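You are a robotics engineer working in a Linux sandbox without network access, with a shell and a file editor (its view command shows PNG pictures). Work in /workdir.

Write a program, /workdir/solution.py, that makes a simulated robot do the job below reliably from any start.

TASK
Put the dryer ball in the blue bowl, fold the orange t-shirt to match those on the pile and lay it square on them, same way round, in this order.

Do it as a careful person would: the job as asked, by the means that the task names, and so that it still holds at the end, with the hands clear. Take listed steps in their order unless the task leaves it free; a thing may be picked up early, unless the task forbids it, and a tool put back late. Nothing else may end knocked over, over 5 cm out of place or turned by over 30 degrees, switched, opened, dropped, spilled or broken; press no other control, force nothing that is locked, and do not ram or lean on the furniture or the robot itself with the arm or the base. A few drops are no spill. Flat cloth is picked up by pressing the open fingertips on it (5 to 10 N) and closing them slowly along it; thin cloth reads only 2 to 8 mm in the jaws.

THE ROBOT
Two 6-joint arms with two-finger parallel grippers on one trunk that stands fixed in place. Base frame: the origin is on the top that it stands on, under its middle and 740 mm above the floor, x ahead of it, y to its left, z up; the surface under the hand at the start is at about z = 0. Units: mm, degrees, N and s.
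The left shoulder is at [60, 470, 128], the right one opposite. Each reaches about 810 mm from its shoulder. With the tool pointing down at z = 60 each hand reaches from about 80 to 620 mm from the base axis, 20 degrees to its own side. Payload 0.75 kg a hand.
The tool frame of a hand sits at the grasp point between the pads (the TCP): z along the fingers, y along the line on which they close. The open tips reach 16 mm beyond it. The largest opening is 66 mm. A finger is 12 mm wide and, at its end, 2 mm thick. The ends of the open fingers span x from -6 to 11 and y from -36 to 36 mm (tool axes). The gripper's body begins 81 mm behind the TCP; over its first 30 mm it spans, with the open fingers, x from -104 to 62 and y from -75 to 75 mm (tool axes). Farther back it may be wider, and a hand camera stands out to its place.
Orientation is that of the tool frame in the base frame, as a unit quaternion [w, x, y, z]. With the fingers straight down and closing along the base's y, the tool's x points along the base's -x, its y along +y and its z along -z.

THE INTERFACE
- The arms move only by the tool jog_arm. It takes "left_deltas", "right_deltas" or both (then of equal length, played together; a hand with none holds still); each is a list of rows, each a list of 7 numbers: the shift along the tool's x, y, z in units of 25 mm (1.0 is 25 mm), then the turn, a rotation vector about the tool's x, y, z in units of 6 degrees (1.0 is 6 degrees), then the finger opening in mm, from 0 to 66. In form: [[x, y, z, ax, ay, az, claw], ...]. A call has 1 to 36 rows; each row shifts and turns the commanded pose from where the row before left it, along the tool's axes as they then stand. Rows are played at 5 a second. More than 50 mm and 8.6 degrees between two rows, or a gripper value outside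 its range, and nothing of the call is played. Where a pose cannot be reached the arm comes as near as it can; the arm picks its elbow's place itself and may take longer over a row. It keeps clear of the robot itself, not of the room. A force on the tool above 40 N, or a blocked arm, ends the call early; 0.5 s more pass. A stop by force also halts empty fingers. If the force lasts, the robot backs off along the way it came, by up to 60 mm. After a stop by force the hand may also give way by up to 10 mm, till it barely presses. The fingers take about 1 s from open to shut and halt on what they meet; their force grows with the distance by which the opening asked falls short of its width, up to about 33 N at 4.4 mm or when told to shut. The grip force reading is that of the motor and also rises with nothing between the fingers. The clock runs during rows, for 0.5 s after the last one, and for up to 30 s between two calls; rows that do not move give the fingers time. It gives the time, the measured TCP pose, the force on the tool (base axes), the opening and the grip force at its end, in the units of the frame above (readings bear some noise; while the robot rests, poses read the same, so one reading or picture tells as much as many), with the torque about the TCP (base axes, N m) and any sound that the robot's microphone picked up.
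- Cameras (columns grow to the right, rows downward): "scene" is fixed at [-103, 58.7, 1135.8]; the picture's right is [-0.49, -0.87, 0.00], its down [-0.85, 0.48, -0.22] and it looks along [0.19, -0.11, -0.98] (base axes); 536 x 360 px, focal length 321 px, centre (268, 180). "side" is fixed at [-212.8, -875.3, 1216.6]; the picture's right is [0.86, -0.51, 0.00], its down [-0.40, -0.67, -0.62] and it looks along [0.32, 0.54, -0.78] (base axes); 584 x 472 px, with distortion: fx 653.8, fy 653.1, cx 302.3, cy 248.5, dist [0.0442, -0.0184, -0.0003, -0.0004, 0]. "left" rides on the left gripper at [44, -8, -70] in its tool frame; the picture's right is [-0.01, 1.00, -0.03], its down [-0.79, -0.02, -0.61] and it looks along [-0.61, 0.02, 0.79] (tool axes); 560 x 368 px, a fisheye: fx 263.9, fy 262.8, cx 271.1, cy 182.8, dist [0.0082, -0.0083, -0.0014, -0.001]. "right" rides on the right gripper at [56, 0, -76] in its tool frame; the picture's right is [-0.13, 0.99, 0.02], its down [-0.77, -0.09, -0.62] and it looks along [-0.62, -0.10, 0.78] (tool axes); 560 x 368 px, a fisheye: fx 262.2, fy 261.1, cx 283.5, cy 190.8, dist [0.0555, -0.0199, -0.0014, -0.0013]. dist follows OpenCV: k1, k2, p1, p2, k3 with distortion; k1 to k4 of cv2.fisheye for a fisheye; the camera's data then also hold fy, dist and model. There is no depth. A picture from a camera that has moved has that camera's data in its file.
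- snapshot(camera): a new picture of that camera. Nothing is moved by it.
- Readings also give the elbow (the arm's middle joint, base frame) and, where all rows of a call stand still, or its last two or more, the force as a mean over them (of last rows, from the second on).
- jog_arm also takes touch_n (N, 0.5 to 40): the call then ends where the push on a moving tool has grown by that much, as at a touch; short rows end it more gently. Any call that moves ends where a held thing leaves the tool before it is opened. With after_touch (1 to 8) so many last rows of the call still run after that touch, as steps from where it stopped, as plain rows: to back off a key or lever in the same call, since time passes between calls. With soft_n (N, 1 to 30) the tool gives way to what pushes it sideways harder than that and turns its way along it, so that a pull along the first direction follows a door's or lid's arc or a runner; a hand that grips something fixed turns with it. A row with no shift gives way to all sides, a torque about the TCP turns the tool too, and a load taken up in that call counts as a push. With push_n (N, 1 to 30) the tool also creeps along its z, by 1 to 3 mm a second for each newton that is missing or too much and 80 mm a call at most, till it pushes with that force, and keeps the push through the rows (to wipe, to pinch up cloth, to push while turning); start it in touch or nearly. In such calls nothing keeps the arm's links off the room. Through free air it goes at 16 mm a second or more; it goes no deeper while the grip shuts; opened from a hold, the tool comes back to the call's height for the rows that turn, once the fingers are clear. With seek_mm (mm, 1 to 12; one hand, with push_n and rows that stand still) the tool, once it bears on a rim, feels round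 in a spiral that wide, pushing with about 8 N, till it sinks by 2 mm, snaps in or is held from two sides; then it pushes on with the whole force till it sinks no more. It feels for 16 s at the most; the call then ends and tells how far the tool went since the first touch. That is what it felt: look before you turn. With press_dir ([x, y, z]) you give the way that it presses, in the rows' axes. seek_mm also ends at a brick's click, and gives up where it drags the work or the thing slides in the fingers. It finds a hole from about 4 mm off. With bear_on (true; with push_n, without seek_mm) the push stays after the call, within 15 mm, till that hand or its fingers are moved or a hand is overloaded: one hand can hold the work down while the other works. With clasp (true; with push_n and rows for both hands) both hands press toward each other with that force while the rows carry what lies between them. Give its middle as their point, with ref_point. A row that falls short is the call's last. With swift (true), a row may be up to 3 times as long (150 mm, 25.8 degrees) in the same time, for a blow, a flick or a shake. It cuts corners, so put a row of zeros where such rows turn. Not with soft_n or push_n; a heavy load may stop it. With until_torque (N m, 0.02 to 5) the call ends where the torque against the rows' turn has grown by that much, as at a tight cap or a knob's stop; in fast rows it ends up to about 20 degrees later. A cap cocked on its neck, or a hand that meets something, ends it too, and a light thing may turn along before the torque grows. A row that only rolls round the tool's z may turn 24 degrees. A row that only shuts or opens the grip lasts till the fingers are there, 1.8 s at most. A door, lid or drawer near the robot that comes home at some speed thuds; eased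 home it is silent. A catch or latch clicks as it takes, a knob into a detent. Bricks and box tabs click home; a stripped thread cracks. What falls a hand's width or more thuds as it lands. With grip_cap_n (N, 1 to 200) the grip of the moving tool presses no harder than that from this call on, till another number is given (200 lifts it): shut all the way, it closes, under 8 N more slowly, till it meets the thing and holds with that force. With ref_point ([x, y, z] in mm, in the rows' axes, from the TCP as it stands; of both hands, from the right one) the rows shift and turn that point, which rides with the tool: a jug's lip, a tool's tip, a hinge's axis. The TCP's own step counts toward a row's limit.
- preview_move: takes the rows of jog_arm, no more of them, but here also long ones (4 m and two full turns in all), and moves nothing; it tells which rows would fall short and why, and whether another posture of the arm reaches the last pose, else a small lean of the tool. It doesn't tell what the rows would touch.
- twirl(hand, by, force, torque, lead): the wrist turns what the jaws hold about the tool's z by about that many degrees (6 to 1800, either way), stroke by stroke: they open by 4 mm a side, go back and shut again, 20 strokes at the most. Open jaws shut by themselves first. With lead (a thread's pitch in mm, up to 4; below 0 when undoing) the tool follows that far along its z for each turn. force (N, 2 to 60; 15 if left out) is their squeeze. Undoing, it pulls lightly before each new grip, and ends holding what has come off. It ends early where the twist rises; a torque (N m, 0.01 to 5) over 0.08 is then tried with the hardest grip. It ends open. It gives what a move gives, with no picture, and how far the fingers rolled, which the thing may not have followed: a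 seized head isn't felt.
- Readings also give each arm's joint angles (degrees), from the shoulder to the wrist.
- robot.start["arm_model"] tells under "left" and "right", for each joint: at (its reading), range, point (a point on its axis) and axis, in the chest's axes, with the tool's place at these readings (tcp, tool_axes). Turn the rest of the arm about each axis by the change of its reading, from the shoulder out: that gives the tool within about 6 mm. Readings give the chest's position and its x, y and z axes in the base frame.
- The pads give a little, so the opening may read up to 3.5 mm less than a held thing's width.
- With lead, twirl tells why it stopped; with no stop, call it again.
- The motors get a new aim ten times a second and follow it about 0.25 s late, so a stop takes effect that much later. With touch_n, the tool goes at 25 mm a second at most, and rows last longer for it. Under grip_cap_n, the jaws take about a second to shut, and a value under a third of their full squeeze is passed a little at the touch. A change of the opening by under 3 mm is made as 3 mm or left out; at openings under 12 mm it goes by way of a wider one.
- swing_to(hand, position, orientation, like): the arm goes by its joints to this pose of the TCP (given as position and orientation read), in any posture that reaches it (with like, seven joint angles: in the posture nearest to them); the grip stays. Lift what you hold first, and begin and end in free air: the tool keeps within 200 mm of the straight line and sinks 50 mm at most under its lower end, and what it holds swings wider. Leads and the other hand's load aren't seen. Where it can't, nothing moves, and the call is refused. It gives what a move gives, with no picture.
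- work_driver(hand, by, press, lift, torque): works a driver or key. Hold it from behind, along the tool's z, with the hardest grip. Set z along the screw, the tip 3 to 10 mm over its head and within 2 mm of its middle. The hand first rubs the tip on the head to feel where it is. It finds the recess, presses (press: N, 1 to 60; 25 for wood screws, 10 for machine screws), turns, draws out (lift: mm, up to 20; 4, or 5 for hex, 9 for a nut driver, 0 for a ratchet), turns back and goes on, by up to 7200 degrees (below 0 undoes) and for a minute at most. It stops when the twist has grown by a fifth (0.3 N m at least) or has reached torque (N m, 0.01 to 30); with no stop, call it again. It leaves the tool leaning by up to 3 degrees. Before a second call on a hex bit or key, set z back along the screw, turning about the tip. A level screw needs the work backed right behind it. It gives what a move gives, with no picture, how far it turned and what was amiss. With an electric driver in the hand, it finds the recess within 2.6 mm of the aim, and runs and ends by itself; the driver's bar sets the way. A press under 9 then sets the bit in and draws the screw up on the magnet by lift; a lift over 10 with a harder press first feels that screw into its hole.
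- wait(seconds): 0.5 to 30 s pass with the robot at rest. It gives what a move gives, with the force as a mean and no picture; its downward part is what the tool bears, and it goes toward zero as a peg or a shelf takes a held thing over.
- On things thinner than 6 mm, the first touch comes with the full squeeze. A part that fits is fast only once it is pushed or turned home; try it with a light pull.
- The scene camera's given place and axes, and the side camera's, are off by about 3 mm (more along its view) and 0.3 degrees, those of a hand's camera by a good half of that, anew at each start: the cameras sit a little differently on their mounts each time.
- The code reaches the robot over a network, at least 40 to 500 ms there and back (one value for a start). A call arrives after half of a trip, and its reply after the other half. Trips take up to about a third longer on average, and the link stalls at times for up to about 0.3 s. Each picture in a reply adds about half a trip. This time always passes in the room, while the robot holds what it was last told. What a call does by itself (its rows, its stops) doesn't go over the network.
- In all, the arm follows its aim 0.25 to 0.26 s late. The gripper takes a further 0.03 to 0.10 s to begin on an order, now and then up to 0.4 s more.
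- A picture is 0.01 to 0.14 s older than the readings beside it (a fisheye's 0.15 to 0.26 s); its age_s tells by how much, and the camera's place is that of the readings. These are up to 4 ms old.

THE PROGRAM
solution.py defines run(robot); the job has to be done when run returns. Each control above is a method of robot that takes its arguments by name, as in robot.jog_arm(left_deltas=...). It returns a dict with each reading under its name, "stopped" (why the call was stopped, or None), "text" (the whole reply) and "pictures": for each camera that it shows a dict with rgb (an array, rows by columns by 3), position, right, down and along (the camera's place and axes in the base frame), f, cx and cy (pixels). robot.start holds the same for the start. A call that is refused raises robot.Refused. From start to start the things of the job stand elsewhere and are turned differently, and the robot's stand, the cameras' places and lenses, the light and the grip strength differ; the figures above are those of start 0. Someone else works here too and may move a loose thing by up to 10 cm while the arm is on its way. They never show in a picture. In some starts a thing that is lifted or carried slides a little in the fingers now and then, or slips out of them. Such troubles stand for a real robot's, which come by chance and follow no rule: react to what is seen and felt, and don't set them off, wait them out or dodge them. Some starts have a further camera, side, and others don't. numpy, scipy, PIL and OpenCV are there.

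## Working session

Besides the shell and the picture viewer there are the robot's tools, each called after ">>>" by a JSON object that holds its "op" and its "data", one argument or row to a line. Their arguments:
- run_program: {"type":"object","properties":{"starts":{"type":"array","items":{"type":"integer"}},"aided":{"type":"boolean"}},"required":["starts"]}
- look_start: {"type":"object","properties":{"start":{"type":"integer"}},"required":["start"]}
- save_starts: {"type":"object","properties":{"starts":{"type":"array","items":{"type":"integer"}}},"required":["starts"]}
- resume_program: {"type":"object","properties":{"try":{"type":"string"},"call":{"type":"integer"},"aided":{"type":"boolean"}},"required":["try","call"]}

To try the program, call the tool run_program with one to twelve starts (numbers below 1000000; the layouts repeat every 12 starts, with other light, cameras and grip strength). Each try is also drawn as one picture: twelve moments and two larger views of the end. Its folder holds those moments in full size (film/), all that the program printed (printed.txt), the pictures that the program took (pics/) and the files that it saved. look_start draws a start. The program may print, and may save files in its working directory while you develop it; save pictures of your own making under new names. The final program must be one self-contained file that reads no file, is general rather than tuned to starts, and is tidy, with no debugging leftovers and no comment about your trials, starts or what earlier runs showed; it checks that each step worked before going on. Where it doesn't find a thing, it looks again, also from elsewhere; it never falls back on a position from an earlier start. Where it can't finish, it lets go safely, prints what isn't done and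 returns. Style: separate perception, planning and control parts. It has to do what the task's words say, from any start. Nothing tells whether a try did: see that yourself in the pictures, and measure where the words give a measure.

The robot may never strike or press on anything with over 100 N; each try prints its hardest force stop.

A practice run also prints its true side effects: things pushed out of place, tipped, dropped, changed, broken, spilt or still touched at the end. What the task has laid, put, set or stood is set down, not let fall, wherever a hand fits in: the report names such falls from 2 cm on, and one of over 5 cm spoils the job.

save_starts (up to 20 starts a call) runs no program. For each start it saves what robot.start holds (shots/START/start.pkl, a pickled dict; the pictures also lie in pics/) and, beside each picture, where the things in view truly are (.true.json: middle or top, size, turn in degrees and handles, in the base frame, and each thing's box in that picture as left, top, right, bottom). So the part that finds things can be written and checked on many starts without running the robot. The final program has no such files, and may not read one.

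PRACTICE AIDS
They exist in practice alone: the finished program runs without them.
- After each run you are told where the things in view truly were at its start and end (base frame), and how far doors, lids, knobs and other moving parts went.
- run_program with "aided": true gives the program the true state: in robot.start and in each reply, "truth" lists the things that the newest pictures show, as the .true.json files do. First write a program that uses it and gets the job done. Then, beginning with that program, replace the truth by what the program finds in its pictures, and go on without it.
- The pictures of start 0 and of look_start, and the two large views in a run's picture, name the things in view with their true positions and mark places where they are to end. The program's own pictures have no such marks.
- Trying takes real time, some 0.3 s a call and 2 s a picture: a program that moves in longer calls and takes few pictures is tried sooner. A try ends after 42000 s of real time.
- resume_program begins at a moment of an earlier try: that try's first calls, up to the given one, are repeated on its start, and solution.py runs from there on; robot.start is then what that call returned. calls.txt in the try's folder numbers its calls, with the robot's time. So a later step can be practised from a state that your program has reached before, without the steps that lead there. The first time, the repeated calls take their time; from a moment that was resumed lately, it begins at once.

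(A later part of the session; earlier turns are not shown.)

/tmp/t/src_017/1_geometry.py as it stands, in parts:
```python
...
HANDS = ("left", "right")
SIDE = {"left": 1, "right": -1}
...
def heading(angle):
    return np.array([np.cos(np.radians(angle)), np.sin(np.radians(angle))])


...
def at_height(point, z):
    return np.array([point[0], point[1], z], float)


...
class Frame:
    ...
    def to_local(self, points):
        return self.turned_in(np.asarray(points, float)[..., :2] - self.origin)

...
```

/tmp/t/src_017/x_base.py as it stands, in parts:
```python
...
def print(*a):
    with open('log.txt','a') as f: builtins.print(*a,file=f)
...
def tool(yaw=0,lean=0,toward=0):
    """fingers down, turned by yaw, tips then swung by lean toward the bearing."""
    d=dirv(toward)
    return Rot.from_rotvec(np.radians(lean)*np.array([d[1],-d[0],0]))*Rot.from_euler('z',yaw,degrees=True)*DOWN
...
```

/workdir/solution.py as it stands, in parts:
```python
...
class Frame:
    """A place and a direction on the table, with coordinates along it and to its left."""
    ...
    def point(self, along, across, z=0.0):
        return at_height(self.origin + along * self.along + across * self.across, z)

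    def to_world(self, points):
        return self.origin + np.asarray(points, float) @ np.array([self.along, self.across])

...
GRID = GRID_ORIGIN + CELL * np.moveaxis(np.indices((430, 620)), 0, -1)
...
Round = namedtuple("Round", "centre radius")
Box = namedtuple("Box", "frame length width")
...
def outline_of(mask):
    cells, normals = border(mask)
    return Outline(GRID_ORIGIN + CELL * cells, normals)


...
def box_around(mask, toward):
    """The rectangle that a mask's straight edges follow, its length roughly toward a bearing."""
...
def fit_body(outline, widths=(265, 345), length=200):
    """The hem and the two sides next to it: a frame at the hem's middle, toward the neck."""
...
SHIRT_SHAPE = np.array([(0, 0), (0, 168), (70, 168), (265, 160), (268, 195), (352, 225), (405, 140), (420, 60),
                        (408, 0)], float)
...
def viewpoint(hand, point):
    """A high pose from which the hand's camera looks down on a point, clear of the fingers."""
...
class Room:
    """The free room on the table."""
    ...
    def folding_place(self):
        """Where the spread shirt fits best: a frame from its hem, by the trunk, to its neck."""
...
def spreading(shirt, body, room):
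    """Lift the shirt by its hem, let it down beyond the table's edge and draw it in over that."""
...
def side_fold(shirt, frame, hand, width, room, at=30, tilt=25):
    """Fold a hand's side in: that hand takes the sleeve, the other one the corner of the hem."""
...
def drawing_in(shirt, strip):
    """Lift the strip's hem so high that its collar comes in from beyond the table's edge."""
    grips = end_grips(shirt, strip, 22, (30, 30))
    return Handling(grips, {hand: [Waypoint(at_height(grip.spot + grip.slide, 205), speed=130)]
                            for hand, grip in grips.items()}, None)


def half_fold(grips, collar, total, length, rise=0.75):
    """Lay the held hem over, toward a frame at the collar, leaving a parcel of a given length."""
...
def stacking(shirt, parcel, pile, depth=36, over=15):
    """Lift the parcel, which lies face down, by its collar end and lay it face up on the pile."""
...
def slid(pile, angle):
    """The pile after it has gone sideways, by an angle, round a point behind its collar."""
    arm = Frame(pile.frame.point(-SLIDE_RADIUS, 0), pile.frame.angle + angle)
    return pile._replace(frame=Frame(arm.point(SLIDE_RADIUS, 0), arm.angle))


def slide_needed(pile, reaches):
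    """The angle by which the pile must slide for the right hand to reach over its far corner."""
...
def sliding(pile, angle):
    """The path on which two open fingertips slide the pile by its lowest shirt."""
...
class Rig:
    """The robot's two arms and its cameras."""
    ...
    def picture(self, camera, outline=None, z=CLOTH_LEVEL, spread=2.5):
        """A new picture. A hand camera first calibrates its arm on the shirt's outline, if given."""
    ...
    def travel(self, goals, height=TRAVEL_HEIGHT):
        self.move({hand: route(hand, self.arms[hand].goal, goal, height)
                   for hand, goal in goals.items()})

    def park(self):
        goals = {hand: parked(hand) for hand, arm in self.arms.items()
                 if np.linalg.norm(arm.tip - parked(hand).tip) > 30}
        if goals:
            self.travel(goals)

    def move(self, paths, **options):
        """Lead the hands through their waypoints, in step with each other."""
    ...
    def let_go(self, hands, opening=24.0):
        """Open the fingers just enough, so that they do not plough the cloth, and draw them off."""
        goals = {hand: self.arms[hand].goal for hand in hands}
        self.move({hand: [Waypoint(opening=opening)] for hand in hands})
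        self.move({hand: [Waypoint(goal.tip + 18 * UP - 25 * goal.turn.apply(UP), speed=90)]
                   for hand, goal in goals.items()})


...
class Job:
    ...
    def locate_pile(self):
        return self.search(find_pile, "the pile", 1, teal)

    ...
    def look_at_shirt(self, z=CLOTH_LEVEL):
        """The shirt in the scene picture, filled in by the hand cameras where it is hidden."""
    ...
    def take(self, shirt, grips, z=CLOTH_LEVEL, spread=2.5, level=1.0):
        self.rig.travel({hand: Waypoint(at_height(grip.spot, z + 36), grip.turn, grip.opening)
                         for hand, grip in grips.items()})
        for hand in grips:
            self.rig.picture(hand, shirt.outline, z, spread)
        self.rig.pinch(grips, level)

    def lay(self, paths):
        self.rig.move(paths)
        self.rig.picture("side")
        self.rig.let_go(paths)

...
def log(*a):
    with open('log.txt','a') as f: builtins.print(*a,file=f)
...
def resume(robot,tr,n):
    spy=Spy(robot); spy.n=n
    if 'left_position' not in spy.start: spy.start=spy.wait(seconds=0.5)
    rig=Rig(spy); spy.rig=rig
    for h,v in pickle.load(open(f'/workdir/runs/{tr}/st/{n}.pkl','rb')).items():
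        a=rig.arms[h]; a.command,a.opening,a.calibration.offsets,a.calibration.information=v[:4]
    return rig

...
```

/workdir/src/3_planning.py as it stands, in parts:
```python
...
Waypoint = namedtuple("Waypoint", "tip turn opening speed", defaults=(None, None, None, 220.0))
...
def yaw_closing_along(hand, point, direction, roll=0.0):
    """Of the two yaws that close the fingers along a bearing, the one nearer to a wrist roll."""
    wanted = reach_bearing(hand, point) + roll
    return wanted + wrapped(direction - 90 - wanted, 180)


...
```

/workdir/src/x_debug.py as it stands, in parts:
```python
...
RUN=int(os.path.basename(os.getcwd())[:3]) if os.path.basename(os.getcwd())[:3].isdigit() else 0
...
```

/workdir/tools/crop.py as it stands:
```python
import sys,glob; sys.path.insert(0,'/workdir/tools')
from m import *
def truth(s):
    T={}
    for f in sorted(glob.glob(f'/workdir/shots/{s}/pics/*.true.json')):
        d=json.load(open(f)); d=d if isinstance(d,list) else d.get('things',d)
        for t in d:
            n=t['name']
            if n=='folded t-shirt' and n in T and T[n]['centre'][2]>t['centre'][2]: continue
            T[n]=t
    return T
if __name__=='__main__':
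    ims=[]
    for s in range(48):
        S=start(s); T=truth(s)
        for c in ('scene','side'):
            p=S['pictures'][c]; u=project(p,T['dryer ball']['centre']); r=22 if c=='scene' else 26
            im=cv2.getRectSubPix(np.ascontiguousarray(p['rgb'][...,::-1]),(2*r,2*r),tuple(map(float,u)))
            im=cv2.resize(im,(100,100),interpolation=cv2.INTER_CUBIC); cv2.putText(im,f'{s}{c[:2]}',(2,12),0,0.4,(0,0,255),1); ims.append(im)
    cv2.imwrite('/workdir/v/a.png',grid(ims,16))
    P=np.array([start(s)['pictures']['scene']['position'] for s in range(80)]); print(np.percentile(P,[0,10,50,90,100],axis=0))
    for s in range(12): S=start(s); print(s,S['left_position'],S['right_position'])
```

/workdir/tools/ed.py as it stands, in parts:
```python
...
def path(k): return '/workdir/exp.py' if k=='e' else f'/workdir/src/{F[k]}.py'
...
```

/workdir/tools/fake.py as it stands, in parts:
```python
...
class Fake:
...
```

```bash
cd /workdir && cat exp.py; echo ------; cat /tmp/t/pl.py; echo -----; cat tools/st.py tools/sd.py tools/ed.py; ls runs | tail -15; ls runs/017_start210; tail -30 runs/017_start210/log.txt | cut -c1-220
```

```text
def run(robot):
    try: go(robot)
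    except Exception as e: log('FAIL',traceback.format_exc()); print('FAIL',repr(e)[:90])
def go(robot):
    global LEAN_COST,WIPE
    j=spied(robot); rig=j.rig; k=START%12
    j.survey(); spot=j.room.handover_spot(j.look_at_shirt())
    for h in HANDS:
        rig.feel_table(h,spot); rig.park()
    try: j.put_ball_in_bowl()
    except Setback: j.put_ball_in_bowl()
    room=j.room
    def do(sh,H,*a,z=4):
        j.handle(sh,H,*a); return j.look_at_shirt(z)
    sh=j.look_at_shirt(); sh=do(sh,stretching(sh,room),20,8)
    sh=do(sh,spreading(sh,fit_body(sh.outline),room))
    b=fit_body(sh.outline); log(b,b.frame.to_local(sh.outline.points).max(0),b.frame.to_local(sh.outline.points).min(0))
    for h in HANDS: sh=do(sh,side_fold(sh,b.frame,h,182,room,at=[28,45][k%2],tilt=[25,45][k//2%2]))
    strip=box_around(sh.mask,b.frame.angle); log('strip',strip); F=strip.frame; total=425; L=[214,222,222][k%3]
    H=drawing_in(sh,strip); j.take(sh,H.grips,8,4)
    if k%3==1: P=half_fold(H.grips,Frame(F.point(total-strip.length/2,0),F.angle),total,L)
    else:
        rig.move(H.paths); rig.picture('side'); loc=F.to_local(Shirt([rig.picture('scene')]).outline.points); log('collar',F.point(loc[:,0].max(),0))
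        P={h:p[2:] for h,p in half_fold(H.grips,Frame(F.point(loc[:,0].max(),0),F.angle),total,L,0.85).items()}
    j.lay(P); sh=j.look_at_shirt(12)
    parcel=box_around(sh.mask,0 if k%3 else 180); log('parcel',parcel)
    pile=home=j.locate_pile(); a=slide_needed(pile,rig.arms['right'].command_for); log('slide',a,slid(pile,a))
    if a: j.slide_pile(pile,a-1); pile=j.locate_pile()
    sh=do(sh,stacking2(sh,parcel,pile,L if k%3==1 else parcel.length) if k%3 else stacking(sh,parcel,pile),12,4,z=75); log('final',box_around(sh.mask,pile.frame.angle)); rig.picture('side')
    rig.travel({'left':viewpoint('left',pile.frame.origin)}); rig.picture('left'); rig.park()
    if a<-3: j.slide_pile(pile,1-a); rig.picture('scene')
------
import sys; sys.path[:0]=['/workdir','/workdir/tools']
from crop import *
from fake import Fake
import solution as S, time, pickle
S.log=lambda *a:0
EDGE=[(480,-2.5),(452,-6),(468,2),(462,5),(470,-2.5),(468,0),(472,-3.5),(490,-1),(456,-2.5),(458,1),(460,.5),(462,1)]
class Sh:
    def __init__(s,F,poly):
        m=np.zeros(S.GRID.shape[:2],np.uint8); cv2.fillPoly(m,[np.int32((F.to_world(poly)-S.GRID_ORIGIN)/2)[:,::-1]],1); s.mask=m>0; s.outline=S.outline_of(s.mask)
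FULL=np.r_[S.SHIRT_SHAPE,S.SHIRT_SHAPE[::-1]*[1,-1]]; rect=lambda a,b,w:np.array([(a,w),(b,w),(b,-w),(a,-w)],float)
ALL=[]
for k in range(12):
    T=truth(k)
    room=S.Room(S.Frame((EDGE[k][0],0),EDGE[k][1]),S.Round(np.array(T['enamel bowl']['centre'][:2]),60),S.Box(S.Frame(T['folded t-shirt']['centre'],T['folded t-shirt']['yaw']-90),214,177))
    rig=S.Rig(Fake(k,[])); rig.park(); out=[]
    def go(name,H):
        try:
            g=H.grips
            rig.travel({h:S.Waypoint(S.at_height(x.spot,3),x.turn,x.opening) for h,x in g.items()}); L=lambda:[int(np.degrees(np.arccos(min(1,-rig.arms[h].command[1].as_matrix()[2,2])))) for h in S.HANDS]; a=L()
            if name=='f': a+=[int(S.yaw_of(x.turn)) for x in g.values()]
            rig.move(H.paths)
            out.append(f'{name}{a}{L()}'.replace(' ','')); rig.let_go(g); rig.park()
        except S.Setback as e: out.append(f'{name} FAIL {e}')
    pl=room.folding_place()
    sh=Sh(S.Frame((400,0),180),rect(0,290,157)); go('s2',S.spreading(sh,S.fit_body(sh.outline),room))
    sh=Sh(pl,FULL)
    for h in S.HANDS: go('f',S.side_fold(sh,pl,h,182,room))
    sh=Sh(pl,rect(0,415,92)); H=S.drawing_in(sh,S.box_around(sh.mask,0)); go('i',H); go('h',H._replace(paths=S.half_fold(H.grips,S.Frame(pl.point(425,0),pl.angle),425,222)))
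    d=S.slide_needed(room.pile,rig.arms['right'].command_for); pile=S.slid(room.pile,d)
    for p,a in ((room.pile,d-1),(pile,1-d)): w=S.sliding(p,a); rig.travel({'left':w[0]}); rig.move({'left':w}); rig.park()
    sh=Sh(pl,rect(100,315,92)); go('t',S.stacking(sh,S.box_around(sh.mask,180),pile))
    go('t2',S.stacking2(sh,S.box_around(sh.mask,0),pile,220))
    print(k,pl,d,*out)
-----
"""st.py run[:starts] [slice] [mm/px] [cols] [y0,y1]: top views; one scene picture after each side picture (i.e. after each handling)"""
from mm import *
def scenes(d):
    fs=[f for f in sorted(glob.glob(d+'/pics/*.png')) if not os.path.basename(f).startswith('000')]
    out=[];want=False
    for f in fs:
        if f.endswith('side.png'): want=True
        elif f.endswith('scene.png') and want: out.append(f); want=False
    return out
if __name__=='__main__':
    sl=sys.argv[2] if len(sys.argv)>2 else ':'; k=float(sys.argv[3]) if len(sys.argv)>3 else 2.8
    y0,y1=eval(sys.argv[5]) if len(sys.argv)>5 else (-310,480)
    rows=[]
    for d in dirs(sys.argv[1]):
        fs=eval(f'scenes(d)[{sl}]'); r=[top(load(f),0,-40,520,y0,y1,k,False) for f in fs]
        for t,f in zip(r,fs): cv2.putText(t,d.split('start')[-1]+':'+os.path.basename(f)[:3],(2,12),0,0.45,(0,0,255),1)
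        if r: rows.append(r)
    n=max(map(len,rows)); c=int(sys.argv[4]) if len(sys.argv)>4 else n
    cv2.imwrite('/workdir/v/a.png',grid(sum([r+[r[0]*0]*(n-len(r)) for r in rows],[]),c))
"""sd.py run[:starts] indices [size] [cols]: side-camera pictures cropped round the shirt"""
from mm import *
from scipy import ndimage
def crop(f,W,half=75):
    im=cv2.imread(f); i=im.astype(int); m=(i[...,2]-i[...,0]>60)&(i[...,2]>i[...,1]+25); m[:,:120]=0; m=ndimage.binary_opening(m,iterations=2)
    p=load(f); g=np.zeros(m.shape,np.uint8); q=np.array([(x,y,z) for x in(0,480) for y in(-300,480) for z in(0,300)],float)
    cv2.fillConvexPoly(g,cv2.convexHull(np.int32(project(p,q))),1); m&=g>0
    l,n=ndimage.label(m); c=np.argwhere(l==1+np.argmax(np.bincount(l.ravel())[1:])).mean(0) if n else np.array(m.shape)/2
    return cv2.resize(cv2.getRectSubPix(im,(2*half,2*half),(c[1],c[0])),(W,W),interpolation=cv2.INTER_CUBIC)
if __name__=='__main__':
    W=int(sys.argv[3]) if len(sys.argv)>3 else 270; ims=[]
    for d in dirs(sys.argv[1]):
        fs=sorted(glob.glob(d+'/pics/*side.png'))
        for i in sys.argv[2].split(','):
            if not -len(fs)<=int(i)<len(fs): ims.append(np.zeros((W,W,3),np.uint8)); continue
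            f=fs[int(i)]; t=crop(f,W,int(sys.argv[5]) if len(sys.argv)>5 else 75); cv2.putText(t,d.split('start')[-1]+':'+os.path.basename(f)[:3],(2,12),0,0.45,(0,0,255),1); ims.append(t)
    cv2.imwrite('/workdir/v/a.png',grid(ims,int(sys.argv[4]) if len(sys.argv)>4 else 6))
import os
F={'g':'1_geometry','q':'2_perception','p':'3_planning','c':'4_control','t':'5_task','x':'x_debug'}
def path(k): return '/workdir/exp.py' if k=='e' else f'/workdir/src/{F[k]}.py'
def sub(k,a,b,c=1):
    p=path(k); s=open(p).read(); assert a in s,(p,a); open(p,'w').write(s.replace(a,b,c))
def between(k,a,b,new):
    p=path(k); s=open(p).read(); i=s.index(a); j=s.index(b,i+1) if b else len(s); open(p,'w').write(s[:i]+new+s[j:])
015_start3
016_start0
016_start1
017_start204
017_start205
017_start206
017_start207
017_start208
017_start209
017_start210
017_start211
017_start212
017_start213
017_start214
017_start215
calls.txt
film
film.png
log.txt
pics
printed.txt
solution.py
st
[110 251s/1209] look_at_shirt/park l[339 497 190] e[-1 -2 -8] F[ 4 0 -3] w24.1 L2 | r[ 340 -499 195] e[ 0 1 -3] F[6 0 2] w24.1 L2
   truth 111 [[403, -27, -4], [385, 40, 9], [320, -59, 3], [322, 48, 9]] neck [419.0, 7.0, -8.0] open 0.27 top 41.0 box [[212, 95], [211, -83], [409, -81], [412, 84]]
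parcel Box(frame=F([315.5  -2.3],179.2), length=np.float64(221.81173321222437), width=np.float64(187.7684633535494))
   truth 112 [[403, -27, -4], [385, 40, 9], [320, -59, 3], [322, 48, 9]] neck [419.0, 7.0, -8.0] open 0.27 top 41.0 box [[212, 95], [211, -83], [409, -81], [412, 84]]
found the pile Box(frame=F([311.8 346.1],12.8), length=np.float64(212.98337037848222), width=np.float64(175.06884823870158))
slide -13 Box(frame=F([319.3 278.6],-0.2), length=np.float64(212.98337037848222), width=np.float64(175.06884823870158))
[113 257s/1214] go/slide_pile l[303 482 45] e[ 0 -3 0] F[0 1 4] w65.9 L29
[114 261s/1222] go/slide_pile l[340 399 15] e[-4 -5 -5] F[ 0 0 -4] w65.9 L29
[115 266s/1225] go/slide_pile l[339 497 190] e[-1 -2 -8] F[ 0 1 -3] w65.9 L2
   truth 116 [[403, -27, -4], [385, 40, 9], [320, -59, 3], [322, 48, 9]] neck [419.0, 7.0, -8.0] open 0.27 top 41.0 box [[212, 95], [211, -83], [409, -81], [412, 84]]
found the pile Box(frame=F([318.8 272.1],1.0), length=np.float64(212.99394372421088), width=np.float64(175.23878028809602))
[117 271s/1229] handle/take l[412 64 53] e[ 3 -2 5] F[0 0 4] w46.1 L16 | r[403 -74 54] e[-1 1 6] F[0 0 3] w46.1 L40
   cal left 2.4 [-0.2 -0.3 -0.1  1.1  1.5  2.6] [ 0.  -7.6  6.9]
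   cal right 1.8 [ 0.1 -0.3 -0.3 -0.5  0.1 -1.2] [-1.4  1.3  7.1]
[120 275s/1243] pinch/press l[412 62 8] e[ 5 -5 16] F[ 3 -2 16] w46.4 L17 | r[406 -69 13] e[ 2 6 20] F[-5 -5 18] w46.4 L42
[121 276s/1256] pinch/press l[412 62 8] e[ 5 -5 9] F[ 2 -2 8] w46.1 L17 | r[407 -70 13] e[ 2 6 11] F[-2 -1 10] w46.1 L41
[122 278s/1278] take/pinch l[392 63 8] e[ 9 -4 9] F[ 7 -8 8] w2.9 L17 | r[389 -73 9] e[8 2 8] F[9 6 5] w2.9 L41
[123 286s/1361] handle/lay l[351 341 178] e[106 2 102] F[ 6 -1 2] w2.9 L20 | r[353 206 156] e[100 7 81] F[10 20 -1] w2.5 L50
[124 289s/1391] handle/lay l[248 337 76] e[ 1 -2 0] F[ 5 -2 2] w2.9 L28 | r[263 198 65] e[ 9 -2 -11] F[ 3 13 -2] w2.5 L52
[126 292s/1415] lay/let_go l[247 337 76] e[ 1 -2 0] F[0 1 3] w23.8 L28 | r[262 199 70] e[ 8 -1 -6] F[ 2 12 1] w24.1 L53
[127 294s/1427] lay/let_go l[235 344 110] e[-2 -1 -5] F[ 1 -1 -5] w23.8 L28 | r[243 185 92] e[ 2 1 -17] F[ 2 14 -4] w24.5 L52
[128 298s/1430] look_at_shirt/park l[338 497 194] e[-2 -2 -4] F[-6 0 -3] w23.8 L2 | r[ 335 -499 195] e[-5 1 -3] F[-6 0 -4] w24.5 L2
   truth 129 [[244, 257, 71], [288, 374, 65], [331, 147, 2], [439, 156, 15]] neck [413.0, 66.0, -8.0] open 0.38 top 109.0 box [[242, 341], [364, 43], [494, 93], [290, 383]]
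final Box(frame=F([341.8 197.1],23.5), length=np.float64(212.64829993835212), width=np.float64(349.89544923016393))
[131 304s/1434] run/go l[317 310 369] e[-1 4 -1] F[-5 1 -5] w65.9 L22
[133 308s/1438] go/park l[340 497 198] e[ 0 -3 0] F[0 1 4] w65.9 L2
[134 312s/1440] go/slide_pile l[345 132 50] e[ 2 -2 5] F[1 0 3] w65.9 L26
[135 317s/1486] go/slide_pile l[364 224 21] e[0 0 1] F[-6 6 1] w65.9 L26
[136 321s/1499] go/slide_pile l[339 498 190] e[-1 -2 -8] F[ 2 -1 -5] w65.9 L2
   truth 137 [[242, 314, 71], [261, 438, 65], [347, 236, 1], [452, 266, 12]] neck [443.0, 176.0, -8.0] open 0.37 top 107.0 box [[224, 338], [402, 144], [517, 216], [261, 447]]
```

```bash
cd /workdir && cat tools/mm.py | head -30; ls runs/017_start210/pics | grep png | tr '\n' ' '; cd tools; rm -f ../v/a.png; python3 - <<'E'
import cv2,numpy as np,glob
d='/workdir/runs/017_start210/pics/'
fs=sorted(glob.glob(d+'*.png'))
a=[f for f in fs if f.endswith('left.png')][-2]; b=[f for f in fs if f.endswith('right.png')][-1]
print(a,b)
cv2.imwrite('/workdir/v/a.png',np.hstack([cv2.imread(a),cv2.imread(b)]))
E
```

```text
"""mm.py run[:s1,s2] [cams] [slice a:b of pictures] [W]: pictures of every start of a run"""
from m import *
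def dirs(spec):
    a,_,ss=spec.partition(':')
    n=max(int(os.path.basename(d).split('_')[0]) for d in glob.glob('/workdir/runs/*')) if a=='last' else int(a)
    ds=sorted(glob.glob(f'/workdir/runs/{n:03d}_*'),key=lambda d:int(d.split('start')[-1].split('_')[0]))
    return [d for d in ds if not ss or d.split('start')[-1] in ss.split(',')]
if __name__=='__main__':
    cams=(sys.argv[2] if len(sys.argv)>2 else 'scene,side,left,right').split(',')
    sl=sys.argv[3] if len(sys.argv)>3 else ':'
    W=int(sys.argv[4]) if len(sys.argv)>4 else 420
    rows=[]
    for d in dirs(sys.argv[1]):
        fs=[f for f in sorted(glob.glob(d+'/pics/*.png')) if os.path.basename(f)[:-4].split('_')[1] in cams and not os.path.basename(f).startswith('000')]
        fs=eval(f'fs[{sl}]') if ':' in sl else [fs[int(i)] for i in sl.split(',') if -len(fs)<=int(i)<len(fs)]
        r=[tile(f,W,W*5//6) for f in fs]
        for t in r: cv2.putText(t,'s'+d.split('start')[-1],(4,34),0,0.55,(0,0,255),2)
        rows.append(r)
    n=max(map(len,rows)); c=max(1,1700//W)
    if n<=c: c=c//n*n
    ims=[]
    for r in rows: ims+=r+[np.zeros((W*5//6,W,3),np.uint8)]*((n-len(r)) if n<=c else (-len(r))%c)
    cv2.imwrite('/workdir/v/a.png',grid(ims,c))
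000_left.png 000_right.png 000_scene.png 000_side.png 002_scene.png 003_scene.png 004_scene.png 005_scene.png 034_scene.png 035_scene.png 036_scene.png 038_left.png 050_scene.png 053_right.png 065_scene.png 068_left.png 069_right.png 076_side.png 081_scene.png 083_right.png 084_left.png 090_side.png 095_scene.png 097_right.png 098_left.png 104_side.png 109_scene.png 111_left.png 112_right.png 117_side.png 122_scene.png 124_left.png 125_right.png 130_side.png 131_scene.png 133_side.png 138_scene.png 139_scene.png 144_scene.png 146_left.png 147_right.png 154_side.png 158_scene.png 159_side.png 161_left.png 167_scene.png /workdir/runs/017_start210/pics/146_left.png /workdir/runs/017_start210/pics/147_right.png
```

View /workdir/v/a.png

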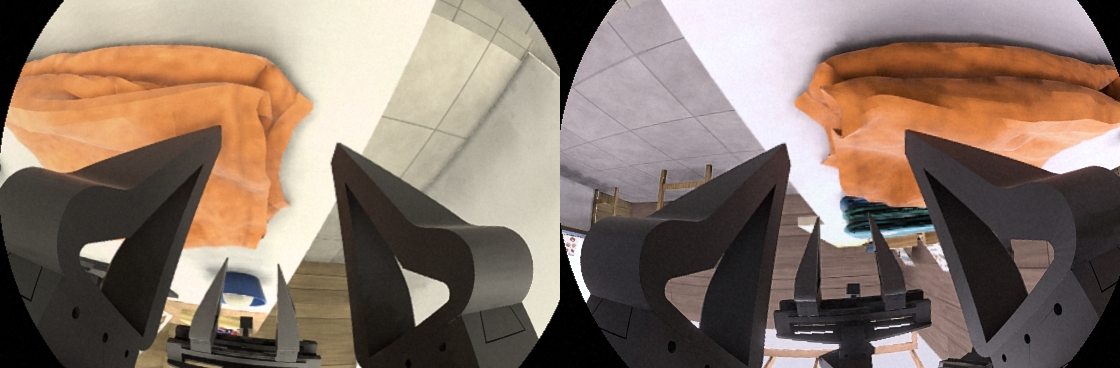

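```bash
cd /workdir && cp exp.py /tmp/t/exp_main.py && cat > exp.py <<'E'

def run(robot):
    try: go(robot)
    except Exception as e: log('FAIL',traceback.format_exc()); print('FAIL',repr(e)[:90])
def go(robot):
    j=resume(robot,'017_start210',115); rig=j.rig
    sh=j.look_at_shirt(12); parcel=box_around(sh.mask,180); pile=j.locate_pile()
    V={18:dict(),19:dict(slant=0,inset=(40,22))}[RUN]; log(V)
    H=stacking(sh,parcel,pile,**V)
    j.take(sh,H.grips,12,4); rig.picture('left'); rig.picture('right')
    rig.move({h:p[:3] for h,p in H.paths.items()}); rig.picture('left'); rig.picture('right'); rig.picture('side')
    j.lay({h:p[3:] for h,p in H.paths.items()})
    sh=j.look_at_shirt(75); log('final',box_around(sh.mask,pile.frame.angle)); rig.picture('side')
    rig.travel({'left':viewpoint('left',pile.frame.origin)}); rig.picture('left'); rig.park()
E
./mk; cat tools/fake.py | head -40; cat > /tmp/t/pl.py <<'E'
import sys; sys.path[:0]=['/workdir','/workdir/tools']
from crop import *
from fake import Fake
import solution as S, time, pickle
S.log=lambda *a:0
EDGE=[(480,-2.5),(452,-6),(468,2),(462,5),(470,-2.5),(468,0),(472,-3.5),(490,-1),(456,-2.5),(458,1),(460,.5),(462,1)]
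class Sh:
    def __init__(s,F,poly):
        m=np.zeros(S.GRID.shape[:2],np.uint8); cv2.fillPoly(m,[np.int32((F.to_world(poly)-S.GRID_ORIGIN)/2)[:,::-1]],1); s.mask=m>0; s.outline=S.outline_of(s.mask)
FULL=np.r_[S.SHIRT_SHAPE,S.SHIRT_SHAPE[::-1]*[1,-1]]; rect=lambda a,b,w:np.array([(a,w),(b,w),(b,-w),(a,-w)],float)
ALL=[]
for k in range(12):
    T=truth(k)
    room=S.Room(S.Frame((EDGE[k][0],0),EDGE[k][1]),S.Round(np.array(T['enamel bowl']['centre'][:2]),60),S.Box(S.Frame(T['folded t-shirt']['centre'],T['folded t-shirt']['yaw']-90),214,177))
    rig=S.Rig(Fake(k,[])); rig.park(); out=[]
    def go(name,H):
        try:
            g=H.grips
            rig.travel({h:x[0] for h,x in g.items()}); L=lambda:[int(np.degrees(np.arccos(min(1,-rig.arms[h].command[1].as_matrix()[2,2])))) for h in S.HANDS]; a=L()
            if name in 'tit2': a+=[int(np.degrees((rig.arms[h].command[1]*g[h][0].turn.inv()).magnitude())) for h in S.HANDS]+[int(x[0].opening) for x in g.values()]
            rig.move(g)
            rig.move(H.paths)
            out.append(f'{name}{a}{L()}'.replace(' ','')); rig.let_go(g); rig.park()
        except S.Setback as e: out.append(f'{name} FAIL {e}')
    pl=room.folding_place()
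    sh=Sh(S.Frame((400,0),180),rect(0,290,157)); go('s2',S.spreading(sh,S.fit_body(sh.outline),room))
    sh=Sh(pl,FULL)
    for h in S.HANDS: go('f',S.side_fold(sh,pl,h,182,room))
    sh=Sh(pl,rect(0,415,92)); H=S.drawing_in(sh,S.box_around(sh.mask,0)); go('i',H); go('h',H._replace(paths=S.half_fold(H.grips,S.Frame(pl.point(425,0),pl.angle),425,222)))
    d=S.slide_needed(room.pile,rig.arms['right'].command_for); pile=S.slid(room.pile,d)
    for p,a in ((room.pile,d-1),(pile,1-d)): w=S.sliding(p,a); rig.travel({'left':w[0]}); rig.move({'left':w}); rig.park()
    sh=Sh(pl,rect(100,315,92)); go('t',S.stacking(sh,S.box_around(sh.mask,180),pile))
    go('t2',S.stacking(sh,S.box_around(sh.mask,180),pile,slant=0,inset=(40,22)))
    print(k,pl,d,*out)
E
python3 /tmp/t/pl.py
```

```text
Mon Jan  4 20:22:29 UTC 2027
"""kinematic stand-in for the robot: replays saved scene pictures, to catch plain bugs"""
import sys; sys.path.insert(0,'/workdir'); sys.path.insert(0,'/workdir/tools')
from cam import *
from scipy.spatial.transform import Rotation as R
class Fake:
    class Refused(Exception): pass
    def __init__(s,st,scenes):
        s.start=start(st); s.s=dict(s.start); s.scenes=list(scenes)
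    def jog_arm(s,**k):
        n=0
        for h in ('left','right'):
            if h+'_deltas' not in k: continue
            q=s.s[h+'_orientation']; r=R.from_quat([*q[1:],q[0]]); p=np.array(s.s[h+'_position']); n=len(k[h+'_deltas']); assert 1<=n<=36
            for row in k[h+'_deltas']:
                row=np.array(row); assert np.linalg.norm(row[:3])<=2 and np.linalg.norm(row[3:6])*6<=8.6 and 0<=row[6]<=66,row
                p=p+r.apply(row[:3]*25); r=r*R.from_rotvec(row[3:6]*6,degrees=True)
            q=r.as_quat(); s.s[h+'_orientation']=[q[3],*q[:3]]; s.s[h+'_position']=p; s.s[h+'_grip_width']=max(3,row[6])
            s.s[h+'_ft_force']=[0,0,9 if (p+r.apply([0,0,16]))[2]<8 else 0]
        s.s['time_s']+=n/5+0.7
        return dict(s.s,text='',stopped=None)
    def wait(s,seconds): return dict(s.s,text='',stopped=None)
    def snapshot(s,camera):
        p=s.start['pictures'][camera]
        if camera=='scene' and s.scenes: p=load(s.scenes.pop(0) if len(s.scenes)>1 else s.scenes[0])
        if camera in('left','right'): p=dict(p,rgb=p['rgb']*0)
        return {'pictures':{camera:p}}
0 F([108.   0.],0.0) -15 s2[9,9][9,9] f[0,31][18,24] f[32,0][25,19] i[10,10,0,0,38,38][21,21] h[10,10][33,33] t[12,12,0,0,49,49][22,59] t2[11,11,0,0,51,52][24,47]
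1 F([108.  -4.],-3.0) -3 s2[9,9][9,9] f[0,30][21,25] f[28,0][24,14] i[10,10,0,0,37,37][23,27] h[10,10][33,33] t[12,12,0,0,49,49][15,39] t2[11,11,0,0,52,52][16,39]
2 F([108.   0.],0.0) -10 s2[9,9][9,9] f[0,31][17,24] f[32,0][25,19] i[10,10,0,0,38,38][21,21] h[10,10][33,33] t[12,12,0,0,49,49][14,52] t2[11,11,0,0,51,52][15,43]
3 F([108. -44.],-5.0) 0 s2[9,9][9,9] f[0,0][23,24] f[37,0][24,15] i[10,10,0,0,37,37][25,26] h[10,10][38,35] t[12,12,0,0,49,49][13,39] t2[9,11,10,0,52,52][12,40]
4 F([108.  12.],1.0) -3 s2[9,9][10,10] f[0,32][16,25] f[30,0][25,19] i[10,10,0,0,37,37][21,22] h[10,10][33,33] t FAIL the right hand cannot reach [402. 239. 281.] t2 FAIL the right hand cannot reach [402. 236. 273.]
5 F([108.  -4.],-3.0) -2 s2[9,9][9,9] f[0,30][19,25] f[28,0][24,15] i[10,10,0,0,37,37][23,27] h[10,10][33,33] t FAIL the right hand cannot reach [419. 216. 281.] t2[11,11,0,0,52,52][17,43]
6 F([108.   0.],0.0) -14 s2[9,9][9,9] f[0,31][18,24] f[32,0][25,17] i[10,10,0,0,38,38][21,21] h[10,10][33,33] t[12,12,0,0,49,49][20,43] t2[11,11,0,0,51,52][22,40]
7 F([108.  28.],1.0) -16 s2[9,9][10,10] f[0,35][15,25] f[25,0][24,23] i[10,10,0,0,37,37][27,22] h[10,10][33,34] t FAIL the right hand cannot reach [437. 221. 281.] t2 FAIL the right hand cannot reach [437. 217. 273.]
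8 F([108.   0.],0.0) -14 s2[9,9][9,9] f[0,31][18,24] f[32,0][25,16] i[10,10,0,0,38,38][21,21] h[10,10][33,33] t[12,12,0,0,49,49][13,66] t2[11,11,0,0,51,52][15,51]
9 F([108. -16.],-1.0) 0 s2[9,9][10,10] f[0,25][19,25] f[32,0][25,16] i[10,10,0,0,37,37][22,27] h[10,10][34,33] t[12,12,0,0,49,49][1,39] t2[11,11,0,0,52,52][1,39]
10 F([108.  -8.],-2.0) 0 s2[9,9][9,9] f[0,32][18,25] f[29,0][24,16] i[10,10,0,0,37,37][22,27] h[10,10][33,33] t[12,12,0,0,49,49][8,58] t2[11,11,0,0,51,52][10,47]
11 F([108. -16.],-1.0) -6 s2[9,9][10,10] f[0,25][19,25] f[32,0][25,16] i[10,10,0,0,37,37][22,27] h[10,10][34,33] t[12,12,0,0,49,49][15,39] t2[11,11,0,0,52,52][16,40]
```

>>> {"op": "resume_program", "data": {
  "try": "017_start210",
  "call": 115,
  "aided": true
}}

```text
start 210: the program ran to its end; ended at 313 s after 23 calls; force stops 0; side effects: tee pile was pushed out of place; picture: runs/018_start210/film.png
truly, at the start (base frame, mm): dryer ball middle [23.0, 187.0, 17.0], turned -88.0 degrees; blue bowl top [365.0, -310.0, -6.0], turned 94.0 degrees; orange t-shirt middle [180.0, -134.0, 11.0], its own corners (two of the hem, then the upper outer ends) [[211.0, -162.0, -7.0], [232.0, -150.0, -8.0], [219.0, -46.0, -9.0], [226.0, -264.0, -8.0]], the middle of its top edge [155.0, -177.0, -8.0], 28% lying open; enamel bowl middle [365.0, -310.0, 11.0], turned 94.0 degrees; folded t-shirt middle [312.0, 358.0, 42.0], turned 102.0 degrees; folded t-shirt middle [307.0, 350.0, 21.0], turned 103.0 degrees; folded t-shirt middle [311.0, 355.0, 0.0], turned 100.0 degrees
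truly, at the end (base frame, mm): dryer ball middle [368.0, -307.0, 21.0], turned -128.0 degrees; blue bowl top [365.0, -310.0, -6.0], turned 94.0 degrees; orange t-shirt middle [373.0, 123.0, 21.0], its own corners (two of the hem, then the upper outer ends) [[293.0, 205.0, 71.0], [461.0, 209.0, 40.0], [428.0, 47.0, 0.0], [335.0, 72.0, 0.0]], the middle of its top edge [421.0, 33.0, -8.0], 30% lying open; enamel bowl middle [365.0, -310.0, 11.0], turned 94.0 degrees; folded t-shirt middle [312.0, 278.0, 42.0], turned 90.0 degrees; folded t-shirt middle [311.0, 275.0, 21.0], turned 91.0 degrees; folded t-shirt middle [317.0, 282.0, 0.0], turned 89.0 degrees; side brush middle [273.0, 803.0, 33.0], turned 87.0 degrees; side brush middle [113.0, 812.0, 33.0], turned 87.0 degrees
```

```bash
cd /workdir && cut -c1-200 runs/018_start210/log.txt; cd tools; rm -f ../v/a.png; python3 mm.py 18 left,right,side -10: 420
```

```text
   true ball [368.0, -307.0, 21.0]
   truth 116 [[403, -27, -4], [385, 40, 9], [320, -59, 3], [322, 48, 9]] neck [419.0, 7.0, -8.0] open 0.27 top 41.0 box [[212, 95], [211, -83], [409, -81], [412, 84]]
   truth 117 [[403, -27, -4], [385, 40, 9], [320, -59, 3], [322, 48, 9]] neck [419.0, 7.0, -8.0] open 0.27 top 41.0 box [[212, 95], [211, -83], [409, -81], [412, 84]]
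found the pile Box(frame=F([318.9 272. ],1.0), length=np.float64(212.67647822871416), width=np.float64(175.1990927106641))
{}
[118 271s/4] go/take l[408 70 58] e[ 2 -1 5] F[ 0 -1 2] w33.8 L19 | r[401 -81 58] e[0 0 5] F[1 1 3] w39.2 L16
   cal left 1.8 [-0.2 -0.3 -0.1  1.   1.5  2.6] [ 0.2 -7.9  7. ]
   cal right 2.2 [ 0.1 -0.3 -0.3 -0.7  0.1 -1. ] [-1.7  1.5  7.2]
[121 275s/16] pinch/press l[408 70 7] e[ 2 -2 9] F[ 2 0 12] w33.1 L19 | r[402 -81 8] e[1 0 9] F[ 1 0 13] w38.9 L16
[122 278s/38] take/pinch l[411 72 2] e[19 10 10] F[ 6 4 10] w0.0 L35 | r[397 -72 8] e[11 -3 15] F[-2 -6 13] w2.9 L36
[125 283s/83] run/go l[264 63 275] e[ 2 0 -9] F[ 1 -1 -2] w0.0 L36 | r[259 -67 267] e[ 1 0 -11] F[ 1 1 -4] w2.5 L33
[129 293s/155] go/lay l[240 332 76] e[ 1 -3 0] F[ 4 -1 1] w0.0 L24 | r[258 202 62] e[ 10 -3 -14] F[ 5 21 1] w2.9 L38
[131 296s/184] lay/let_go l[240 331 76] e[ 0 -3 0] F[ 5 -1 1] w24.1 L24 | r[259 202 64] e[ 11 -3 -12] F[3 7 0] w23.4 L38
[132 298s/197] lay/let_go l[231 339 112] e[-2 -2 -5] F[ 1 -2 -4] w24.1 L24 | r[240 194 93] e[ 2 1 -20] F[ 3 20 -1] w23.8 L38
[133 304s/203] look_at_shirt/park l[338 498 194] e[-2 -2 -4] F[-6 -2 -4] w24.1 L2 | r[ 337 -499 196] e[-3 1 -2] F[-6 0 -4] w23.8 L2
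   truth 134 [[293, 205, 71], [461, 209, 40], [428, 47, 0], [335, 72, 0]] neck [421.0, 33.0, -8.0] open 0.3 top 88.0 box [[238, 192], [427, -41], [485, 194], [357, 264]]
final Box(frame=F([380.8 124.1],45.9), length=np.float64(209.0613314035467), width=np.float64(291.55151174676024))
[136 309s/208] run/go l[318 310 370] e[-1 3 0] F[-5 2 -6] w65.9 L22
[138 313s/211] go/park l[340 497 198] e[ 0 -3 0] F[1 0 3] w65.9 L2
```

View /workdir/v/a.png

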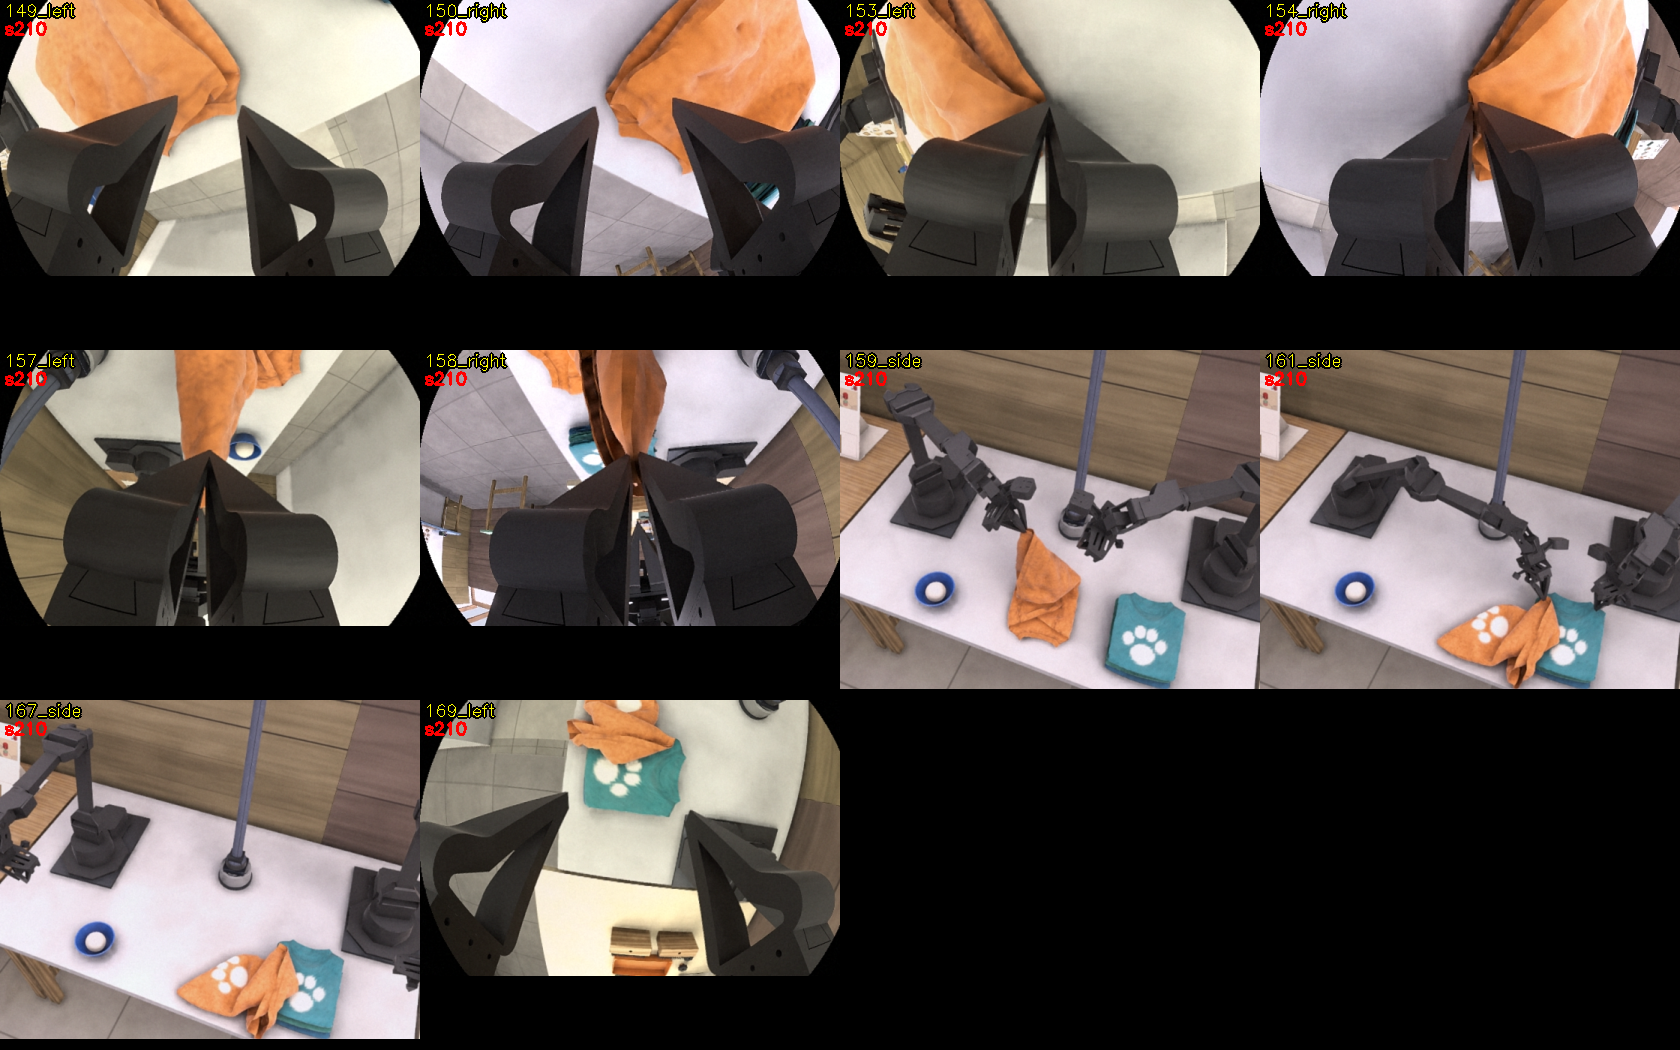

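```bash
cd /workdir
cat > exp.py <<'E'

def run(robot):
    try: go(robot)
    except Exception as e: log('FAIL',traceback.format_exc()); print('FAIL',repr(e)[:90])
def grip2(outer,inward,yaw,opening,t0,t1,extra):
    held=outer+opening*np.cos(np.radians(t0))*heading(inward); g=[]
    for s in np.linspace(0,1,9):
        w=opening*(1-s); t=t0+(t1-t0)*s**2; c,n=heading(t)*w/2
        g.append(Waypoint(at_height(held+(min(1,4*s)*extra-c)*heading(inward),n),tool(yaw,t,inward),w))
    return g
def grips2(shirt,box,slant,inset,gap,opening,t0,t1,extra):
    along,across=box.frame.to_local(shirt.outline.points).T; G={}
    for hand in HANDS:
        side=SIDE[hand]*np.sign(box.frame.across[1])
        out=(side*across[np.abs(along+box.length/2-45)<10]).max()-inset[1]
        end=along[np.abs(side*across-out)<7].min()
        held=box.frame.to_world((end+inset[0],side*out)); inward=box.frame.angle-side*slant
        sweep,beside=Frame(held,inward+180).to_local(shirt.outline.points).T
        outer=held-(sweep[np.abs(beside)<8].max()+gap)*heading(inward)
        G[hand]=grip2(outer,inward,yaw_closing_along(hand,held,inward,0),opening,t0,t1,extra); log(hand,outer,G[hand][-1].tip)
    return G
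def go(robot):
    global corner_grips
    j=resume(robot,'017_start210',115); rig=j.rig
    sh=j.look_at_shirt(12); parcel=box_around(sh.mask,180); pile=j.locate_pile()
    V={19:(0,(30,20),4,54,11,20,6),20:(45,(30,30),4,54,11,20,6),21:(80,(32,30),4,50,12,20,6)}[RUN]; log(V)
    corner_grips=lambda s,b,*a:grips2(s,b,*V)
    H=stacking(sh,parcel,pile,slant=min(V[0],40))
    j.take(sh,H.grips,12,4); rig.picture('left'); rig.picture('right')
    rig.move({h:p[:3] for h,p in H.paths.items()}); rig.picture('left'); rig.picture('right'); rig.picture('side'); rig.picture('scene')
    t=[t for t in rig.robot.truth if t['name'].startswith('orange')]
    if t and t[0]['neck'][2]<150: return
    j.lay({h:p[3:] for h,p in H.paths.items()})
    sh=j.look_at_shirt(75); log('final',box_around(sh.mask,pile.frame.angle)); rig.picture('side')
    rig.travel({'left':viewpoint('left',pile.frame.origin)}); rig.picture('left')
E
./mk
```

```text
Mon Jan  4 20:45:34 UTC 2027
```

>>> {"op": "resume_program", "data": {
  "try": "017_start210",
  "call": 115,
  "aided": true
}}

```text
start 210: the program ran to its end; ended at 275 s after 6 calls; force stops 0; side effects: tee pile was pushed out of place; picture: runs/019_start210/film.png
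truly, at the start (base frame, mm): dryer ball middle [23.0, 187.0, 17.0], turned -88.0 degrees; blue bowl top [365.0, -310.0, -6.0], turned 94.0 degrees; orange t-shirt middle [180.0, -134.0, 11.0], its own corners (two of the hem, then the upper outer ends) [[211.0, -162.0, -7.0], [232.0, -150.0, -8.0], [219.0, -46.0, -9.0], [226.0, -264.0, -8.0]], the middle of its top edge [155.0, -177.0, -8.0], 28% lying open; enamel bowl middle [365.0, -310.0, 11.0], turned 94.0 degrees; folded t-shirt middle [312.0, 358.0, 42.0], turned 102.0 degrees; folded t-shirt middle [307.0, 350.0, 21.0], turned 103.0 degrees; folded t-shirt middle [311.0, 355.0, 0.0], turned 100.0 degrees
truly, at the end (base frame, mm): dryer ball middle [368.0, -307.0, 21.0], turned -128.0 degrees; blue bowl top [365.0, -310.0, -6.0], turned 94.0 degrees; orange t-shirt middle [305.0, 4.0, 5.0], its own corners (two of the hem, then the upper outer ends) [[403.0, -27.0, -4.0], [385.0, 40.0, 9.0], [320.0, -59.0, 3.0], [322.0, 48.0, 9.0]], the middle of its top edge [419.0, 7.0, -8.0], 27% lying open; folded t-shirt middle [312.0, 275.0, 21.0], turned 91.0 degrees; enamel bowl middle [365.0, -310.0, 11.0], turned 94.0 degrees; folded t-shirt middle [319.0, 284.0, 42.0], turned 90.0 degrees; folded t-shirt middle [317.0, 282.0, 0.0], turned 89.0 degrees
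FAIL Setback('a move was cut short (out of reach)')
```

>>> {"op": "resume_program", "data": {
  "try": "017_start210",
  "call": 115,
  "aided": true
}}

```text
start 210: the program ran to its end; ended at 288 s after 15 calls; force stops 0; side effects: tee pile was pushed out of place; child tee is still touched; picture: runs/020_start210/film.png
truly, at the start (base frame, mm): dryer ball middle [23.0, 187.0, 17.0], turned -88.0 degrees; blue bowl top [365.0, -310.0, -6.0], turned 94.0 degrees; orange t-shirt middle [180.0, -134.0, 11.0], its own corners (two of the hem, then the upper outer ends) [[211.0, -162.0, -7.0], [232.0, -150.0, -8.0], [219.0, -46.0, -9.0], [226.0, -264.0, -8.0]], the middle of its top edge [155.0, -177.0, -8.0], 28% lying open; enamel bowl middle [365.0, -310.0, 11.0], turned 94.0 degrees; folded t-shirt middle [312.0, 358.0, 42.0], turned 102.0 degrees; folded t-shirt middle [307.0, 350.0, 21.0], turned 103.0 degrees; folded t-shirt middle [311.0, 355.0, 0.0], turned 100.0 degrees
truly, at the end (base frame, mm): dryer ball middle [368.0, -307.0, 21.0], turned -128.0 degrees; blue bowl top [365.0, -310.0, -6.0], turned 94.0 degrees; orange t-shirt middle [256.0, -2.0, 146.0], its own corners (two of the hem, then the upper outer ends) [[263.0, -3.0, 244.0], [268.0, 24.0, 216.0], [253.0, -59.0, 158.0], [268.0, 43.0, 149.0]], the middle of its top edge [314.0, 11.0, 244.0], 10% lying open; folded t-shirt middle [319.0, 284.0, 42.0], turned 90.0 degrees; folded t-shirt middle [312.0, 275.0, 21.0], turned 91.0 degrees; folded t-shirt middle [317.0, 282.0, 0.0], turned 89.0 degrees; enamel bowl middle [365.0, -310.0, 11.0], turned 94.0 degrees
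FAIL Setback('the right hand cannot reach [445. 234. 263.]')
```

>>> {"op": "resume_program", "data": {
  "try": "017_start210",
  "call": 115,
  "aided": true
}}

```text
start 210: the program ran to its end; ended at 288 s after 14 calls; force stops 0; side effects: tee pile was pushed out of place; child tee is still touched; picture: runs/021_start210/film.png
truly, at the start (base frame, mm): dryer ball middle [23.0, 187.0, 17.0], turned -88.0 degrees; blue bowl top [365.0, -310.0, -6.0], turned 94.0 degrees; orange t-shirt middle [180.0, -134.0, 11.0], its own corners (two of the hem, then the upper outer ends) [[211.0, -162.0, -7.0], [232.0, -150.0, -8.0], [219.0, -46.0, -9.0], [226.0, -264.0, -8.0]], the middle of its top edge [155.0, -177.0, -8.0], 28% lying open; enamel bowl middle [365.0, -310.0, 11.0], turned 94.0 degrees; folded t-shirt middle [312.0, 358.0, 42.0], turned 102.0 degrees; folded t-shirt middle [307.0, 350.0, 21.0], turned 103.0 degrees; folded t-shirt middle [311.0, 355.0, 0.0], turned 100.0 degrees
truly, at the end (base frame, mm): dryer ball middle [368.0, -307.0, 21.0], turned -128.0 degrees; blue bowl top [365.0, -310.0, -6.0], turned 94.0 degrees; orange t-shirt middle [263.0, 5.0, 186.0], its own corners (two of the hem, then the upper outer ends) [[272.0, -8.0, 253.0], [267.0, 39.0, 244.0], [260.0, -53.0, 199.0], [249.0, 44.0, 182.0]], the middle of its top edge [310.0, 13.0, 258.0], 9% lying open; folded t-shirt middle [319.0, 284.0, 42.0], turned 90.0 degrees; folded t-shirt middle [312.0, 275.0, 21.0], turned 91.0 degrees; folded t-shirt middle [317.0, 282.0, 0.0], turned 89.0 degrees; enamel bowl middle [365.0, -310.0, 11.0], turned 94.0 degrees
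FAIL Setback('the right hand cannot reach [445. 238. 277.]')
```

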